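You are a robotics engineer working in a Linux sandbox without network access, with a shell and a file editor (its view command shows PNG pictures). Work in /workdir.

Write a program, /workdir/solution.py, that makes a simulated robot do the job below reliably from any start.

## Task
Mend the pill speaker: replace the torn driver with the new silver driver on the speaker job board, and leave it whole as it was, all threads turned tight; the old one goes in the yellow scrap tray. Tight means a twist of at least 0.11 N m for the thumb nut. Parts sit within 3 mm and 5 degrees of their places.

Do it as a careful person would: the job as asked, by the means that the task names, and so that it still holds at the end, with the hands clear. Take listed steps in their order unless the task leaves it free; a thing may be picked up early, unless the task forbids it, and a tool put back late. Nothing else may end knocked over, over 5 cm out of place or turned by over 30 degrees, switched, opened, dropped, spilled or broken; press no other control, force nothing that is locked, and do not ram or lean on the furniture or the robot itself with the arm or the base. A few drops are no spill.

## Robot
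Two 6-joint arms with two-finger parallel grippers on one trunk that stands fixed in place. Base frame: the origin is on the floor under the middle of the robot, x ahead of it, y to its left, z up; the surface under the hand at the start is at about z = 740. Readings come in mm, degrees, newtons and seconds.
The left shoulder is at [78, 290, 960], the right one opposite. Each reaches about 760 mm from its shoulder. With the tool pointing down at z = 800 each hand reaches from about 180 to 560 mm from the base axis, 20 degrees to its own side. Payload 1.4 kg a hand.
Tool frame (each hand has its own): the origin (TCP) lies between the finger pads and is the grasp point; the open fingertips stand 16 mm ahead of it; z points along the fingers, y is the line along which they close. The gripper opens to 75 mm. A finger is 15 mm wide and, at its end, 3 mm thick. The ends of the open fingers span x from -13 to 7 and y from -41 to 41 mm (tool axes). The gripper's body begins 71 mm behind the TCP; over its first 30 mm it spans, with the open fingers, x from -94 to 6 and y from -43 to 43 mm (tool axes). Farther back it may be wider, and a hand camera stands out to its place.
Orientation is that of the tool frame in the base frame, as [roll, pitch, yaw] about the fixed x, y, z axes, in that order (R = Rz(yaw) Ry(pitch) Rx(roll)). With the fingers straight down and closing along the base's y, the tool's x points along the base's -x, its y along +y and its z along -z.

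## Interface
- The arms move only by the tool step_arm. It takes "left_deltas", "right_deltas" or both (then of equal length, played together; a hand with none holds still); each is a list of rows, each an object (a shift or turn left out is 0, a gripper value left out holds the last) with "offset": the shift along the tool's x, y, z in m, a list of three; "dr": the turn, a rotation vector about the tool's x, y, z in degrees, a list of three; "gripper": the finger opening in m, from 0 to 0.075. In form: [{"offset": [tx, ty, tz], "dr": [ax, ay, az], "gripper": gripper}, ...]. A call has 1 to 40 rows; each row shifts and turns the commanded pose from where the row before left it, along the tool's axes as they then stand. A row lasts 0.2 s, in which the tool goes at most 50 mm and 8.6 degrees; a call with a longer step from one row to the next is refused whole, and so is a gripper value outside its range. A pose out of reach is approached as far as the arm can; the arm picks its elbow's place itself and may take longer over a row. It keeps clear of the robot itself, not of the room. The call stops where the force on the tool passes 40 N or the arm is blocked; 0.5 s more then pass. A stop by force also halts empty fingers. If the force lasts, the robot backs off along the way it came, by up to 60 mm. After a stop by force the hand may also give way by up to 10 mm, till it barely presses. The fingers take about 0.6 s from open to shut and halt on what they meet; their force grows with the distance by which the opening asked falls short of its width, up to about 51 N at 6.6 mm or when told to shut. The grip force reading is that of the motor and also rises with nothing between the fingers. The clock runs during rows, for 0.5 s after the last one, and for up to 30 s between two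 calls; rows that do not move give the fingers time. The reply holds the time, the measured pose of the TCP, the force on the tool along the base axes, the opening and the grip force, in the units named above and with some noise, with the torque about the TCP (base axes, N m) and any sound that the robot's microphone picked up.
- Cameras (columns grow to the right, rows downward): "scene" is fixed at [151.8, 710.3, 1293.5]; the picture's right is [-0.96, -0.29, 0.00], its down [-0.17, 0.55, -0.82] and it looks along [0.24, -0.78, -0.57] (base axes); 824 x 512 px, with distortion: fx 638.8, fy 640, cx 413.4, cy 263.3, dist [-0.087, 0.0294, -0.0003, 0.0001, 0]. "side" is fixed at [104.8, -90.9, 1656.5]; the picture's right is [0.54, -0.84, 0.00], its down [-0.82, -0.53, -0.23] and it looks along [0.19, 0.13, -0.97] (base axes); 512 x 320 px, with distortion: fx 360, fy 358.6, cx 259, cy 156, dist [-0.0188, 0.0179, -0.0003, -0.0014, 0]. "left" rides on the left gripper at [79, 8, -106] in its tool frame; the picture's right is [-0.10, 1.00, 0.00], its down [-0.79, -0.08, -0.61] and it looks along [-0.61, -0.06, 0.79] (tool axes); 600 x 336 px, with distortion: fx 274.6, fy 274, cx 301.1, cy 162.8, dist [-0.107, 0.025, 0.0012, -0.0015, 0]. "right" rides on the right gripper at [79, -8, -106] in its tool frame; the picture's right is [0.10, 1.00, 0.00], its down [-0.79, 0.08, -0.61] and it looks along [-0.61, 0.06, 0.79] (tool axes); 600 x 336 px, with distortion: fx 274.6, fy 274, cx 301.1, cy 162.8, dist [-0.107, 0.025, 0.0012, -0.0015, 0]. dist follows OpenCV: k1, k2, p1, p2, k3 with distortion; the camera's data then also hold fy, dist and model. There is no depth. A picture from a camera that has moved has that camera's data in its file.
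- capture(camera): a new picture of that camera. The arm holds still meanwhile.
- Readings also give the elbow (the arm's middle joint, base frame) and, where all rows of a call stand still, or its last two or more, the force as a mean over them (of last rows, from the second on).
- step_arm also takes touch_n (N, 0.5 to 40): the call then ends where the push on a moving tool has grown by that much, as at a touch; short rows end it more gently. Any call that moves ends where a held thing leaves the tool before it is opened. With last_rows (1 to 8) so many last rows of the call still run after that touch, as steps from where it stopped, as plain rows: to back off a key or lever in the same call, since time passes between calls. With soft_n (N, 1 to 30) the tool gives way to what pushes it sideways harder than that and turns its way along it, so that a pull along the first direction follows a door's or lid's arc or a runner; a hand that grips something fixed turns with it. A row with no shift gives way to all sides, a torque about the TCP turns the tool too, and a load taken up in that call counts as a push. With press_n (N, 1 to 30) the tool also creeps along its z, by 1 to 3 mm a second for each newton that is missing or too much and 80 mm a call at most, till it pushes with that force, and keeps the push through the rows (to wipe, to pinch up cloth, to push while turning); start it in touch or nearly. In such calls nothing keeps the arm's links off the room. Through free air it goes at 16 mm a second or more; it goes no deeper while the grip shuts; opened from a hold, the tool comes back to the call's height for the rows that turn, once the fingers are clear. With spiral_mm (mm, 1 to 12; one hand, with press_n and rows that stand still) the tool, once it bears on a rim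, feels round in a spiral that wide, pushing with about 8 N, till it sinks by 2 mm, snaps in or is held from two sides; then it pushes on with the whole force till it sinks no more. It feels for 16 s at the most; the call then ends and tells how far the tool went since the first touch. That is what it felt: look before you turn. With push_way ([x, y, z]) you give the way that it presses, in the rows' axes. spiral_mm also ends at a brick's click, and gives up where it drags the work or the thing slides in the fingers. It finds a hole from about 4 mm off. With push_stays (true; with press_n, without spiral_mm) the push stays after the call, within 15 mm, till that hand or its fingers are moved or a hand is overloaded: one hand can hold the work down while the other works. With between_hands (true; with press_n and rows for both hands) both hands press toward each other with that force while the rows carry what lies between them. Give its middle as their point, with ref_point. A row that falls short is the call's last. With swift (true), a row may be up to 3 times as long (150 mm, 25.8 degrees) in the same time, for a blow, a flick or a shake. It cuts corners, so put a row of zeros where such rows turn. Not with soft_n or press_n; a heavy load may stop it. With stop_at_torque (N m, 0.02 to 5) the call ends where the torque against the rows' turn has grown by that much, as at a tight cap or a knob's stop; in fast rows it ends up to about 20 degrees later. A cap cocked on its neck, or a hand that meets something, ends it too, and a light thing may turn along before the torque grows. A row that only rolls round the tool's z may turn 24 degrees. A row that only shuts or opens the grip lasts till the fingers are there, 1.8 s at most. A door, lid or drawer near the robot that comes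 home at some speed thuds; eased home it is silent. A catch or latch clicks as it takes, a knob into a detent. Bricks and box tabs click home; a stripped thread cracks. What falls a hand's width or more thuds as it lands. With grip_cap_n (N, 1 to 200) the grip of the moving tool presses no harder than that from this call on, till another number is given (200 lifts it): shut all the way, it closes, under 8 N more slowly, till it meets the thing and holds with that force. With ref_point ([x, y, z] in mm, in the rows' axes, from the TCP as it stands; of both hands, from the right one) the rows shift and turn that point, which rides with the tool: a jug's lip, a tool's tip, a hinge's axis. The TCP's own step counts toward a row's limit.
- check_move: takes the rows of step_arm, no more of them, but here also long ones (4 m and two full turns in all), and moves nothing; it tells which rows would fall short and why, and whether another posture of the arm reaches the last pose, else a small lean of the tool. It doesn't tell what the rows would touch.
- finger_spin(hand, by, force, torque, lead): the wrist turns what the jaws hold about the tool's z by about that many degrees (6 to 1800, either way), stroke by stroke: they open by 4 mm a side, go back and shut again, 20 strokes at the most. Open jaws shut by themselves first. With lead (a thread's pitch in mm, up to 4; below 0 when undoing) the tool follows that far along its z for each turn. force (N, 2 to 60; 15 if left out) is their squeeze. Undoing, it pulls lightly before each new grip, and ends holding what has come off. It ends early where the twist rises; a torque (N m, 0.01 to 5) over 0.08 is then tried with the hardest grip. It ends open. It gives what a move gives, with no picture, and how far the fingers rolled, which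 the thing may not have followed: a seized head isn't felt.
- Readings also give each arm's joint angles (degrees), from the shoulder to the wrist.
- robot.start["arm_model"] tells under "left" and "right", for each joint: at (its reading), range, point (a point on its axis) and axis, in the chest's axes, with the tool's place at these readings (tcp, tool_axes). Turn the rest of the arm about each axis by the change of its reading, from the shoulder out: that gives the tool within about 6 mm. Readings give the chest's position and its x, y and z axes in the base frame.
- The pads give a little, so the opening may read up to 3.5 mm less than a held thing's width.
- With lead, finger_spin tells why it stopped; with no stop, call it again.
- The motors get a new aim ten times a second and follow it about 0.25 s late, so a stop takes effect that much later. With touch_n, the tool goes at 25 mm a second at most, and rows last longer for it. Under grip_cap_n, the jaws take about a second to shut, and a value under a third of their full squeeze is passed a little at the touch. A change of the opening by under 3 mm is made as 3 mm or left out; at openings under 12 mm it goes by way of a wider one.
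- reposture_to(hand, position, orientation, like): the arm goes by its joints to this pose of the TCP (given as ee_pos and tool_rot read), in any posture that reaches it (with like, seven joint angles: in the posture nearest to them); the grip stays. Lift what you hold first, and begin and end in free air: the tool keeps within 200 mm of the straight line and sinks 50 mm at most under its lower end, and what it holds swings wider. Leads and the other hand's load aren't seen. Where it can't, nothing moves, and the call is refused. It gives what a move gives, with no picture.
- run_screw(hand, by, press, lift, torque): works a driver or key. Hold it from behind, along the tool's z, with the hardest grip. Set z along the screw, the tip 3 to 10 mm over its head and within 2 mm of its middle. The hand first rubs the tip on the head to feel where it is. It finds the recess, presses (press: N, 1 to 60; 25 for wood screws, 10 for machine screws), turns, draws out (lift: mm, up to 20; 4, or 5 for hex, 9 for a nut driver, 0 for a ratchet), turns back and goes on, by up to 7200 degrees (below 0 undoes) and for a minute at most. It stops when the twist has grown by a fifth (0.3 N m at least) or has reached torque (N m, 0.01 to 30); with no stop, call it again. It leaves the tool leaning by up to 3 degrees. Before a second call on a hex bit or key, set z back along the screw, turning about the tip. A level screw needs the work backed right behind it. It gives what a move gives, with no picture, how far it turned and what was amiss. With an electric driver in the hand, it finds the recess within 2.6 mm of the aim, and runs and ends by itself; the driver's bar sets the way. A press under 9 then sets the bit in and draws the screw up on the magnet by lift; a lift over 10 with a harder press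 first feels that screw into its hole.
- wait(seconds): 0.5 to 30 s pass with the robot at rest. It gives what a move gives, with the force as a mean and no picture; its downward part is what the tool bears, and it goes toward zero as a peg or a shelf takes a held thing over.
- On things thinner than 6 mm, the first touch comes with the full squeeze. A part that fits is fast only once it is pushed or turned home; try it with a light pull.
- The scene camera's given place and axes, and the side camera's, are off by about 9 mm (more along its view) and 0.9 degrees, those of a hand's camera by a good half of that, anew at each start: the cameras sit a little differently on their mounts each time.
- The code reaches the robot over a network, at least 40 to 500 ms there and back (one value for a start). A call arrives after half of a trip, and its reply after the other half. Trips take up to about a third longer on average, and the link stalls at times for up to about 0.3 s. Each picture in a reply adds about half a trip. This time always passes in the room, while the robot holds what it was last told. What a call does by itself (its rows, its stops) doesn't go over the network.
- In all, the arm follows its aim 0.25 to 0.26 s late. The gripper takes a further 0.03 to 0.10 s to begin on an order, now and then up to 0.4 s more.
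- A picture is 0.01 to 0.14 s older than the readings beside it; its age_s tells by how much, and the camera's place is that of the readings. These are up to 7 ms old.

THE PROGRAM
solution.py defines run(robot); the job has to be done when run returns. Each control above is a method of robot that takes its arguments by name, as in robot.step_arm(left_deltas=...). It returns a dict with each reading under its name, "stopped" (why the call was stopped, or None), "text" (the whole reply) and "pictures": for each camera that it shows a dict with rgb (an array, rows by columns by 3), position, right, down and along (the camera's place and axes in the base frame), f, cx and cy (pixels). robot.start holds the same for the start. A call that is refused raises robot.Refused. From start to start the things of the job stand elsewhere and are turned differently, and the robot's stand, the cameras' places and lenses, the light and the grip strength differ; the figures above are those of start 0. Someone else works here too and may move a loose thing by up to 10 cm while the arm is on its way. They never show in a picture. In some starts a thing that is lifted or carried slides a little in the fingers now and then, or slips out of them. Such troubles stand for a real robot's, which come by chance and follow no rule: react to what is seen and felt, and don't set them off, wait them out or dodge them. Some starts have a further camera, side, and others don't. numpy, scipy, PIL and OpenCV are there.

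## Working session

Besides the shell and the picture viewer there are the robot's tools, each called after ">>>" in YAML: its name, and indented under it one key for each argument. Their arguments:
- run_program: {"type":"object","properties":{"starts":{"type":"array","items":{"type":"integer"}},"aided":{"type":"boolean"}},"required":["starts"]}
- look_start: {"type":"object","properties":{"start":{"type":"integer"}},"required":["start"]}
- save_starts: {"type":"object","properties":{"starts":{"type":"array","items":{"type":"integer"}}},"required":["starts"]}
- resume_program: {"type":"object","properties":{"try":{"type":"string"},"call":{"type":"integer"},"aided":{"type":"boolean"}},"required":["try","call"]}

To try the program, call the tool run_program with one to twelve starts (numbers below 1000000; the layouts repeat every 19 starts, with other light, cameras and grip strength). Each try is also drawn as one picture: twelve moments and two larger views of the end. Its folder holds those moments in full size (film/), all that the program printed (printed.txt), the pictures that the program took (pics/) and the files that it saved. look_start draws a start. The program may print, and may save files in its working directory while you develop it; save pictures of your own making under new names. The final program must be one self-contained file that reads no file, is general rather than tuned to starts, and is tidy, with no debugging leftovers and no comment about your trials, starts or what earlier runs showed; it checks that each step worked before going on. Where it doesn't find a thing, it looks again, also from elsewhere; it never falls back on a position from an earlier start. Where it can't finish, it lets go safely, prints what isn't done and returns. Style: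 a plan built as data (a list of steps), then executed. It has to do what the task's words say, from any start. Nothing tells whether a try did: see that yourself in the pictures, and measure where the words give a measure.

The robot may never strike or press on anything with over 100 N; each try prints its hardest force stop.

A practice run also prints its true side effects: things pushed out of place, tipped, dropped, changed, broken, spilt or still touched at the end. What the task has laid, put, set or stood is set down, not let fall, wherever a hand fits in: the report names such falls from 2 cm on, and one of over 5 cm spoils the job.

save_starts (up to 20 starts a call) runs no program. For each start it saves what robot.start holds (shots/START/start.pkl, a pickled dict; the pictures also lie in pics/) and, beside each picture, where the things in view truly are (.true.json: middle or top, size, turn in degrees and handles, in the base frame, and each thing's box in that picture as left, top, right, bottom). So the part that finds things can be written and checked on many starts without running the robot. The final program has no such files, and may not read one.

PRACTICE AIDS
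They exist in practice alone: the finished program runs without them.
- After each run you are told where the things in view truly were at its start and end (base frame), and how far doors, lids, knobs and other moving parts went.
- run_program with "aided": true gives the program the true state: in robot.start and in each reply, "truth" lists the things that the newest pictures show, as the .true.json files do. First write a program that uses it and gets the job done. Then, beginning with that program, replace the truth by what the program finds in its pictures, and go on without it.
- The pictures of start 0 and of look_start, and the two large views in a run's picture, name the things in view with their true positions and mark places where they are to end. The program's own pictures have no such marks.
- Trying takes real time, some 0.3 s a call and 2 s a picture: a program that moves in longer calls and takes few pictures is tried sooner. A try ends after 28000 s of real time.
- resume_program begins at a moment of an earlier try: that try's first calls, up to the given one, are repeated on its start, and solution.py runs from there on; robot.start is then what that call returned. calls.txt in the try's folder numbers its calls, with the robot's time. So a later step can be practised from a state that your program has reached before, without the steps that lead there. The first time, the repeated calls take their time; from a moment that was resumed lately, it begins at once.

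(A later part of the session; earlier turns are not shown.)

```bash
cd /workdir; ls; wc -l src/*; cat tools/build.py
```

```text
__pycache__
exp
old
pics
runs
shots
solution.py
src
start0
tmp
tools
  125 src/10_geom.py
  198 src/20_view.py
  127 src/25_fit.py
   36 src/27_map.py
  229 src/30_arm.py
   80 src/40_parts.py
  114 src/50_bench.py
  254 src/52_eyes.py
  149 src/55_plan.py
  337 src/60_skills.py
  152 src/70_job.py
   89 src/dev.py
 1890 total
import sys,glob
# build.py exp-file | dev | final
parts=sorted(glob.glob('/workdir/src/[0-9]*.py'))
if sys.argv[1]!='final': parts+=['/workdir/src/dev.py',sys.argv[1]]
open('/workdir/solution.py','w').write(''.join(open(p).read() for p in parts))
import py_compile; py_compile.compile('/workdir/solution.py',doraise=True)
```

```bash
cd /workdir; cat src/00* src/10_geom.py src/20_view.py src/25_fit.py src/27_map.py
```

```text
from collections import namedtuple

import cv2
import numpy as np
from scipy import ndimage as ndi
from scipy.optimize import least_squares
from scipy.spatial import cKDTree
from scipy.spatial.transform import Rotation

inv = np.linalg.inv
norm = np.linalg.norm


class Trouble(Exception):
    """A step could not be done."""


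# ---------------------------------------------------------------- poses (4 x 4, mm, degrees)

def pose_of(position, rotation):
    pose = np.eye(4)
    pose[:3, :3], pose[:3, 3] = rotation, position
    return pose


def at(x=0.0, y=0.0, z=0.0, yaw=0.0):
    """Pose of a level thing; arrays give a stack of poses."""
    x, y, z, yaw = np.broadcast_arrays(x, y, z, np.radians(yaw))
    pose = np.zeros(x.shape + (4, 4))
    pose[..., 0, 0] = pose[..., 1, 1] = np.cos(yaw)
    pose[..., 1, 0], pose[..., 0, 1] = np.sin(yaw), -np.sin(yaw)
    pose[..., 2, 2] = pose[..., 3, 3] = 1
    pose[..., :3, 3] = np.stack([x, y, z], -1)
    return pose


def hand_at(x=0.0, y=0.0, z=0.0, heading=0.0, lean=0.0):
    """Tool pointing down, its camera looking toward heading, its fingers leaning that way."""
    tilt = Rotation.from_euler("y", 180 - lean, degrees=True).as_matrix()
    return at(x, y, z, heading) @ pose_of(0, tilt)


def yaw_of(pose):
    return np.degrees(np.arctan2(pose[..., 1, 0], pose[..., 0, 0]))


def heading_of(tool):
    return np.degrees(np.arctan2(-tool[..., 0, 1], tool[..., 1, 1]))


def tilt_of(pose):
    return np.degrees(np.arccos(np.clip(pose[2, 2], -1, 1)))


def levelled(pose, z):
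    return at(pose[0, 3], pose[1, 3], z, yaw_of(pose))


def raised(pose, height):
    return at(z=height) @ pose


def placed(pose, points):
    return np.asarray(points, float) @ pose[:3, :3].T + pose[:3, 3]


def gap(start, end):
    """Shift and rotation vector from one pose to another, along the base axes."""
    turn = end[..., :3, :3] @ np.swapaxes(start[..., :3, :3], -1, -2)
    vector = Rotation.from_matrix(turn.reshape(-1, 3, 3)).as_rotvec(degrees=True)
    return np.concatenate([end[..., :3, 3] - start[..., :3, 3], vector.reshape(turn.shape[:-1])], -1)


def nudged(pose, step):
    """The pose moved by a step as gap gives it."""
    turn = Rotation.from_rotvec(step[3:], degrees=True).as_matrix()
    return pose_of(pose[:3, 3] + step[:3], turn @ pose[:3, :3])


def wrapped(angle, period=360.0):
    return (angle + period / 2) % period - period / 2


class Chain:
    """The six moving joints of an arm, as the robot's own model gives them."""
    USED = [0, 1, 3, 4, 5, 6]

    def __init__(self, model, chest):
        self.zero = np.array(model["at"])[self.USED]
        self.low, self.high = np.array(model["range"])[self.USED].T
        self.points = placed(chest, model["point"])[self.USED]
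        axes = np.array(model["axis"])[self.USED] @ chest[:3, :3].T
        self.axes = axes / norm(axes, axis=1)[:, None]
        self.tool = chest @ pose_of(model["tcp"], Rotation.from_matrix(np.array(model["tool_axes"]).T).as_matrix())
        self.twists = np.zeros((6, 4, 4))
        for twist, axis, point in zip(self.twists, self.axes, self.points):
            twist[:3, :3], twist[:3, 3] = np.cross(np.eye(3), axis), np.cross(point, axis)

    def forward(self, joints):
        """Tool pose and its change per degree of each joint; joints may be a stack."""
        angles = np.radians(joints - self.zero)[..., None, None]
        pose, axes, points = np.broadcast_to(np.eye(4), angles.shape[:-3] + (4, 4)), [], []
        for k, twist in enumerate(self.twists):
            axes.append(pose[..., :3, :3] @ self.axes[k])
            points.append(pose[..., :3, :3] @ self.points[k] + pose[..., :3, 3])
            angle = angles[..., k, :, :]
            pose = pose @ (np.eye(4) + np.sin(angle) * twist + (1 - np.cos(angle)) * (twist @ twist))
        pose = pose @ self.tool
        axes, points = np.stack(axes, -2), np.stack(points, -2)
        shifts = np.radians(np.cross(axes, pose[..., None, :3, 3] - points))
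        return pose, np.swapaxes(np.concatenate([shifts, axes], -1), -1, -2)

    def inverse(self, goal, joints, rounds=12):
        """Joints for a pose, found from the given ones on, and how far they miss it."""
        weight = np.array([1, 1, 1, 3, 3, 3.0])
        joints = np.broadcast_to(joints, goal.shape[:-2] + (6,)).astype(float)
        for _ in range(rounds):
            pose, slope = self.forward(joints)
            miss, slope = gap(pose, goal) * weight, slope * weight[:, None]
            if abs(miss).max() < 1e-3:
                break
            back = np.swapaxes(slope, -1, -2)
            step = np.linalg.solve(back @ slope + 0.003 * np.eye(6), back @ miss[..., None])[..., 0]
            joints = joints + step / np.maximum(1, abs(step).max(-1, keepdims=True) / 25)
        return joints, norm(miss, axis=-1)


# ---------------------------------------------------------------- pictures

class View:
    """A picture with its lens and the camera's pose."""

    def __init__(self, picture, pose):
        self.rgb, self.pose = picture["rgb"], pose
        self.lens = np.array([[picture["f"], 0, picture["cx"]], [0, picture["fy"], picture["cy"]], [0, 0, 1]])
        self.dist = np.array(picture["dist"], float)
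        self.log = np.log(self.rgb.astype(np.float32) + 30)
        self.free = np.ones(self.rgb.shape[:2], np.uint8)

    def pixels(self, points):
        local = (np.asarray(points, float) - self.pose[:3, 3]) @ self.pose[:3, :3]
        depth = np.maximum(local[..., 2], 1e-3)
        x, y = np.clip(local[..., 0] / depth, -3, 3), np.clip(local[..., 1] / depth, -3, 3)
        k1, k2, p1, p2 = self.dist[:4]
        r = x * x + y * y
        gain = 1 + k1 * r + k2 * r * r
        bent = np.stack([x * gain + 2 * p1 * x * y + p2 * (r + 2 * x * x),
                         y * gain + 2 * p2 * x * y + p1 * (r + 2 * y * y)], -1)
        return bent * np.diag(self.lens)[:2] + self.lens[:2, 2]

    def on_plane(self, pixels, plane):
        """Where the rays through the pixels meet the xy plane of a pose: x and y in that pose's frame."""
        flat = cv2.undistortPointsIter(np.asarray(pixels, float).reshape(-1, 1, 2), self.lens, self.dist,
                                       None, None, (3, 30, 1e-8))[:, 0]
        camera = inv(plane) @ self.pose
        rays = np.c_[flat, np.ones(len(flat))] @ camera[:3, :3].T
        return camera[:2, 3] - rays[:, :2] * (camera[2, 3] / np.minimum(rays[:, 2:], -1e-3))

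    def sample(self, image, pixels):
        """Values of an image of this view at pixels given as rows x columns x 2."""
        return cv2.remap(image, pixels.astype(np.float32), None, cv2.INTER_LINEAR)

    def shows(self, pixels):
        spots = np.round(pixels).astype(int)
        height, width = self.free.shape
        inside = ((spots >= 2) & (spots < [width - 2, height - 2])).all(-1)
        return inside & (self.free[spots[..., 1].clip(0, height - 1), spots[..., 0].clip(0, width - 1)] > 0)

    def hide(self, points, margin=2):
        """Take the outline of a convex body out of the usable part of the picture."""
        hull = cv2.convexHull(np.round(self.pixels(points)).astype(np.int32))
        cv2.fillConvexPoly(self.free, hull, 0)
        cv2.polylines(self.free, [hull], True, 0, 2 * margin + 1)

    def from_above(self, plane, half_x, half_y, step):
        """The picture laid onto a plane (first index along its x), and which cells it shows."""
        x, y = np.meshgrid(np.arange(-half_x, half_x + 1e-6, step), np.arange(-half_y, half_y + 1e-6, step),
                           indexing="ij")
        pixels = self.pixels(placed(plane, np.stack([x, y, 0 * x], -1)))
        return self.sample(self.log, pixels), self.shows(pixels)


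def rises(view, colour, pixels, normals, reach):
    """Along each normal: the offset and the height of the steepest rise of a colour (None: of any change)."""
    offsets = np.arange(-reach - 2, reach + 2.01, 0.5)
    profile = view.sample(view.log, pixels[:, None] + normals[:, None] * offsets[:, None])
    slope = ndi.gaussian_filter1d(profile, 1.4, axis=1, order=1)[:, 3:-3]
    slope = norm(slope, axis=2) / 3 ** 0.5 if colour is None else slope @ colour
    rows, best = np.arange(len(slope)), slope[:, 1:-1].argmax(1) + 1
    before, peak, after = slope[rows, best - 1], slope[rows, best], slope[rows, best + 1]
    offset = offsets[3:-3][best] + 0.25 * (before - after) / np.minimum(before - 2 * peak + after, -1e-6)
    return offset, np.where((peak >= before) & (peak >= after), peak, 0)


# The outline of a finger as its own camera sees it: x, thickness from the inner face, z.
FINGER = np.array([[5.29, 22.25, -47.34], [5.23, 7.45, -11.82], [5.10, 2.95, 14.15], [6.18, 0, 15.29],
                   [-6.07, 0.08, 15.97], [-19.03, 0, 0.66], [-34.77, 1.12, -16.34], [-49.14, 2.08, -32.34]])
FINGER_SPOTS = [np.linspace(*span) for span in ((.05, .9, 10), (.1, .88, 8), (.5, .5, 1), (.25, .8, 4),
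                                                (.2, .9, 4), (.1, .9, 4), (.1, .9, 4))]


def finger_edges(width):
    """Points on the outlines of both fingers in the tool frame, and the outlines' directions."""
    legs = np.diff(FINGER, axis=0)
    points = np.vstack([start + spots[:, None] * leg for start, leg, spots in zip(FINGER, legs, FINGER_SPOTS)])
    ways = np.repeat(legs / norm(legs, axis=1)[:, None], [len(spots) for spots in FINGER_SPOTS], axis=0)
    points[:, 1] += width / 2
    mirror = np.array([1, -1, 1])
    return np.vstack([points, points * mirror]), np.vstack([ways, -ways * mirror])


def fit_mount(shots, nominal):
    """The camera's pose in the tool frame from (view, opening) pairs, and the share of edges that agree."""
    state = np.zeros(7)
    for reach in (30, 20, 10, 6, 4, 3, 2, 2):
        found = []
        for view, width in shots:
            view.pose = nudged(nominal, state[:6])
            points, ways = finger_edges(width)
            pixels = view.pixels(points)
            along = view.pixels(points + 0.1 * ways) - pixels
            normals = along[:, ::-1] * [-1, 1] / norm(along, axis=1)[:, None]
            offset, height = rises(view, np.ones(3) / 3, pixels, normals, reach)
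            found.append((view, points, pixels + normals * offset[:, None], normals, height > 0.03))

        def misses(values):
            result = []
            for view, points, targets, normals, good in found:
                view.pose = nudged(nominal, values[:6])
                result.append((((view.pixels(points) - targets) * normals).sum(1) + values[6])[good])
            return np.concatenate(result + [values * [.03, .03, .03, .2, .2, .2, 1]])

        state = least_squares(misses, state, loss="soft_l1", f_scale=max(0.3, reach / 10), max_nfev=8).x
    agree = (abs(misses(state)[:-7]) < 0.6).sum() / sum(len(item[1]) for item in found)
    return nudged(nominal, state[:6]), agree


HOLE_PITCH = np.array([5.755, 6.145])


def dark_dots(view):
    """Middles of the small round dark spots of a picture."""
    grey = np.log(view.rgb.astype(np.float32).mean(2) + 8)
    pit = cv2.GaussianBlur(grey, (0, 0), 2.6) - cv2.GaussianBlur(grey, (0, 0), 1.1)
    y, x = np.nonzero(((pit == ndi.maximum_filter(pit, 5)) & (pit > 0.05) & (view.free > 0))[3:-3, 3:-3])
    y, x = y + 3, x + 3
    xx, yy = pit[y, x + 1] - 2 * pit[y, x] + pit[y, x - 1], pit[y + 1, x] - 2 * pit[y, x] + pit[y - 1, x]
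    xy = (pit[y + 1, x + 1] + pit[y - 1, x - 1] - pit[y + 1, x - 1] - pit[y - 1, x + 1]) / 4
    gx, gy = (pit[y, x + 1] - pit[y, x - 1]) / 2, (pit[y + 1, x] - pit[y - 1, x]) / 2
    det = xx * yy - xy ** 2
    keep = det > 0.15 * (xx + yy) ** 2
    det = np.where(keep, det, 1)
    return np.c_[x - (yy * gx - xy * gy) / det, y - (xx * gy - xy * gx) / det][keep]


def hole_lattice(view, guess):
    """The grille's holes near a guess of its top: their places on the grille and their pixels, or None."""
    pixels = dark_dots(view)
    if len(pixels) < 50:
        return None
    flat = view.on_plane(pixels, guess)
    near = norm(flat, axis=1) < 200
    pixels, flat = pixels[near], flat[near]
    if len(flat) < 50:
        return None
    distance, neighbour = cKDTree(flat).query(flat, 5)
    inner = np.nonzero((abs(distance[:, 1:] - 6) < 1.4).all(1))[0]
    if len(inner) < 10:
        return None
    seed = inner[np.argmin(norm(flat[inner] - np.median(flat[inner], 0), axis=1))]
    inner = inner[norm(flat[inner] - flat[seed], axis=1) < 90]
    links = (flat[neighbour[inner, 1:]] - flat[inner, None]).reshape(-1, 2) @ [1, 1j]
    angle = np.angle(((links / abs(links)) ** 4).sum()) / 4
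    grid = (flat - flat[seed]) @ [1, 1j] * np.exp(-1j * angle) / np.median(distance[inner, 1:])
    if grid[inner].imag.std() > grid[inner].real.std():
        grid = grid * (1j if angle > 0 else -1j)
    grid = np.c_[grid.real, grid.imag]
    for radius in (1.6, 2.6, 4.5, 8, 14, 30):
        cells = np.round(grid)
        good = (norm(grid - cells, axis=1) < 0.25) & (norm(cells, axis=1) < radius)
        if good.sum() < 5:
            return None
        if radius < 3:
            lifted = np.c_[flat, np.ones(len(flat))]
            grid = lifted @ np.linalg.lstsq(lifted[good], cells[good], rcond=None)[0]
        else:
            mapping = cv2.findHomography(flat[good], cells[good])[0]
            if mapping is None:
                return None
            grid = cv2.perspectiveTransform(flat[None], mapping)[0]
    good = norm(grid - np.round(grid), axis=1) < 0.12
    cells, pixels, options = np.round(grid[good]), pixels[good], []
    for shift in np.ndindex(29, 5):
        shifted = cells + shift - (14, 2)
        size = abs(shifted)
        fits = (size[:, 0] <= 13) & (size[:, 1] <= 2) & (size.sum(1) < 15)
        options.append((fits.sum() + 0.2 * (fits & (size[:, 0] == 13)).sum(), shifted[fits], pixels[fits]))
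    options.sort(key=lambda option: -option[0])
    score, cells, pixels = options[0]
    if score - options[1][0] < 0.3 or len(cells) < 60:
        return None
    return np.c_[cells * HOLE_PITCH, np.zeros(len(cells))], pixels


def sight_grille(view, guess):
    """The pose of the grille's top and that measurement's weight matrix in the camera's frame, or None."""
    holes = hole_lattice(view, guess)
    if holes is None:
        return None
    points, pixels = holes
    _, turn, shift = cv2.solvePnP(points, pixels, view.lens, view.dist)
    seen = view.pose @ pose_of(shift[:, 0], cv2.Rodrigues(turn)[0])
    if norm(view.pixels(placed(seen, points)) - pixels, axis=1).mean() > 0.5 or tilt_of(seen) > 30:
        return None
    seen = inv(view.pose) @ seen

    def project(pose):
        return view.pixels(placed(view.pose @ pose, points)).ravel()

    slope = np.array([project(nudged(seen, step)) - project(seen) for step in 0.01 * np.eye(6)]).T / 0.01
    spread = inv(slope.T @ slope) * 0.2 ** 2 + np.diag([.4, .4, .4, .2, .2, .1]) ** 2
    top = view.pose @ seen
    return top @ at(yaw=180 * (top[:2, 0] @ guess[:2, 0] < 0)), inv(np.linalg.cholesky(spread))


# ---------------------------------------------------------------- fitting shapes to pictures

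def disc(radius, z, x=0.0, y=0.0):
    angles = np.linspace(0, 2 * np.pi, 32, endpoint=False) + np.pi / 32
    return np.c_[x + radius * np.cos(angles), y + radius * np.sin(angles), np.full(32, float(z))]


def slab(length, width, radius, z):
    """A level rectangle with rounded corners."""
    points = disc(radius, z)
    points[:, :2] += np.sign(points[:, :2]) * [length / 2 - radius, width / 2 - radius]
    return points


class Edge:
    """The outline of a convex solid, and the colour that rises on the way out of it (None: any change).

    With side 1 or -1, only the part that faces the camera or faces away from it shows."""

    def __init__(self, solid, colour=None, side=0):
        self.solid, self.colour, self.side = solid, colour, side


def outline(view, pose, edge):
    """Points about 3 pixels apart on an edge, their pixels and the outward normals."""
    solid = edge.solid
    local = placed(inv(view.pose) @ pose, solid)
    flat = local[:, :2] / np.maximum(local[:, 2:], 5) * view.lens[0, 0]
    order = cv2.convexHull(flat.astype(np.float32), returnPoints=False)[:, 0]
    order = np.r_[order, order[0]]
    run = np.r_[0, np.cumsum(norm(np.diff(flat[order], axis=0), axis=1))]
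    stops = np.linspace(0, run[-1], int(np.clip(run[-1] / 3, 10, 200)), endpoint=False)
    points, ahead = (np.array([np.interp(stops + step, run, column) for column in solid[order].T]).T
                     for step in (0, 0.3))
    pixels = view.pixels(placed(pose, points))
    along = view.pixels(placed(pose, ahead)) - pixels
    normals = along[:, ::-1] * [1, -1] / (norm(along, axis=1)[:, None] + 1e-9)
    facing = ((view.pixels(placed(pose, points - [0, 0, 1])) - pixels) * normals).sum(1)
    keep = facing * edge.side >= 0.3 * abs(edge.side)
    return points[keep], pixels[keep], normals[keep]


def seek_shape(view, guess, edges, span, swing, allowed=None):
    """The pose, up to span mm and swing degrees from a guess, that has most of its edges on the picture's."""
    step = 0.6 if span < 20 else 1.5
    plane = guess @ at(z=max(np.median(edge.solid[:, 2]) for edge in edges))
    spots, ways, colours = [], [], []
    for edge in edges:
        _, pixels, normals = outline(view, guess, edge)
        keep = view.shows(pixels) | (span >= 20)
        if keep.sum() > 1:
            pixels, normals = pixels[keep][::2], normals[keep][::2]
            spots.append(view.on_plane(pixels, plane) @ [1, 1j])
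            along = view.on_plane(pixels + normals[:, ::-1] * [-0.2, 0.2], plane) @ [1, 1j] - spots[-1]
            ways.append(np.angle(along * 1j))
            colours += [edge.colour] * len(pixels)
    if not spots:
        return guess, 0.0
    spots, ways = np.concatenate(spots) / step, np.concatenate(ways)
    rim, half = int(abs(spots).max()) + 2, int(span / step)
    flat, shown = view.from_above(plane, (rim + half) * step, (rim + half) * step, step)
    slope = [ndi.gaussian_filter(flat, (1.2, 1.2, 0), order=order) * 1.2 for order in ((1, 0, 0), (0, 1, 0))]
    shown, strengths, best = ndi.binary_erosion(shown, iterations=3), {}, (guess, -1.0)

    def strength(colour, way):
        if (id(colour), way) not in strengths:
            cos, sin = np.cos(way * np.pi / 12), np.sin(way * np.pi / 12)
            across, along = slope[0] * cos + slope[1] * sin, slope[1] * cos - slope[0] * sin
            across, along = (norm(part, axis=2) / 3 ** 0.5 if colour is None else part @ colour
                             for part in (across, along))
            rise = np.maximum(across - abs(along), 0)
            strengths[id(colour), way] = np.where(shown, rise / (rise + 0.04), 0.12).astype(np.float32)
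        return strengths[id(colour), way]

    turns = int(np.radians(swing) * rim / 1.5)
    for turn in np.radians(swing) * np.arange(-turns, turns + 1) / max(turns, 1):
        score = np.zeros((2 * half + 1, 2 * half + 1), np.float32)
        for spot, way, colour in zip(spots * np.exp(1j * turn), np.round((ways + turn) * 12 / np.pi) % 24, colours):
            i, j = rim + round(spot.real), rim + round(spot.imag)
            score += strength(colour, way)[i:i + 2 * half + 1, j:j + 2 * half + 1]
        if allowed is not None:
            score *= allowed
        i, j = np.unravel_index(score.argmax(), score.shape)
        if score[i, j] / len(spots) > best[1]:
            best = guess @ at((i - half) * step, (j - half) * step, 0, np.degrees(turn)), score[i, j] / len(spots)
    return best


def fit_shape(view, start, edges, spread, reach=3):
    """Move a pose till the edges lie on the picture's own; returns it and the share of edges that agree.

    spread tells how far the pose may be off along and about its own axes."""
    state, pose, agree = np.zeros(6 + len(edges)), start, 0.0

    def moved(values):
        return start @ nudged(np.eye(4), values[:6] * spread)

    for reach in [size for size in (12, 8, 5, 3, 2, 1.5, 1.5) if size <= reach]:
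        slopes, misses, total = [], [], 0
        poses = [moved(state[:6] + step) for step in 0.01 * np.eye(6)]
        for k, edge in enumerate(edges):
            points, pixels, normals = outline(view, pose, edge)
            if not len(points):
                continue
            swell = 0.4 * np.eye(len(edges))[k]
            pixels = pixels + normals * (swell @ state[6:])
            offset, height = rises(view, edge.colour, pixels, normals, reach)
            shown = view.shows(pixels)
            good = shown & (height > 0.015) & view.shows(pixels + normals * offset[:, None])
            before = view.pixels(placed(pose, points[good]))
            shifts = [((view.pixels(placed(other, points[good])) - before) * normals[good]).sum(1) / 0.01
                      for other in poses]
            slopes.append(np.c_[np.array(shifts).T, np.tile(swell, (good.sum(), 1))])
            misses.append(offset[good])
            total += shown.sum()
        slope, miss = np.vstack(slopes), np.concatenate(misses)
        if len(miss) < 10:
            return pose, 0.0
        step = 0 * state
        for scale in np.geomspace(reach, max(0.7, reach / 5), 5):
            weight = min(1, 100 / len(miss)) / max(1, reach / 4) / (1 + ((miss - slope @ step) / scale) ** 2) ** 2
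            step = np.linalg.solve(slope.T * weight @ slope + np.eye(len(state)), slope.T @ (weight * miss) - state)
        state = state + step
        pose, agree = moved(state), (abs(miss - slope @ step) < 0.8).sum() / max(total, 25)
    return pose, agree


# ---------------------------------------------------------------- a map of the bench

BOARD = 749.0
MAP, MAP_HALF, CELL = at(420, 70, BOARD), (240, 480), 3.0


def map_points():
    x, y = np.meshgrid(*(np.arange(-half, half + 1e-6, CELL) for half in MAP_HALF), indexing="ij")
    return placed(MAP, np.stack([x, y, 0 * x], -1))


def fused(views, height=0):
    """Per map cell, at a height over the board: brightness, warmth and greenness beyond the board's own."""
    flats = [view.from_above(raised(MAP, height), *MAP_HALF, CELL) for view in views]
    colours = np.ma.array([np.ma.array(flat @ np.array([DARK, BLUE, [-0.5, 1, -0.5]]).T, mask=np.dstack([~shown] * 3))
                           for flat, shown in flats])
    middle = (abs(map_points()[..., :2] - [390, 70]) < [85, 220]).all(-1)
    for side in {view.arm for view in views}:
        own = [view.arm == side for view in views]
        colours[own] -= np.ma.median(colours[own][:, middle].reshape(-1, 3), axis=0)
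    return np.ma.median(colours, axis=0).filled(np.nan)


def blobs(mask, least, smooth=3):
    """Rectangles round the patches of a map that cover so many square mm: pose, length, width; largest first."""
    labels, _ = ndi.label(ndi.binary_opening(mask, np.ones((smooth, smooth))))
    areas, found = np.bincount(labels.ravel())[1:] * CELL ** 2, []
    for index in np.argsort(-areas)[:(areas >= least).sum()]:
        cells = np.argwhere(labels == index + 1) * CELL - MAP_HALF
        (x, y), (length, width), yaw = cv2.minAreaRect(cells.astype(np.float32))
        if length < width:
            length, width, yaw = width, length, yaw + 90
        found.append((MAP @ at(x, y, 0, yaw % 180), length + CELL, width + CELL))
    return foundcat: 'src/00*': No such file or directory
```

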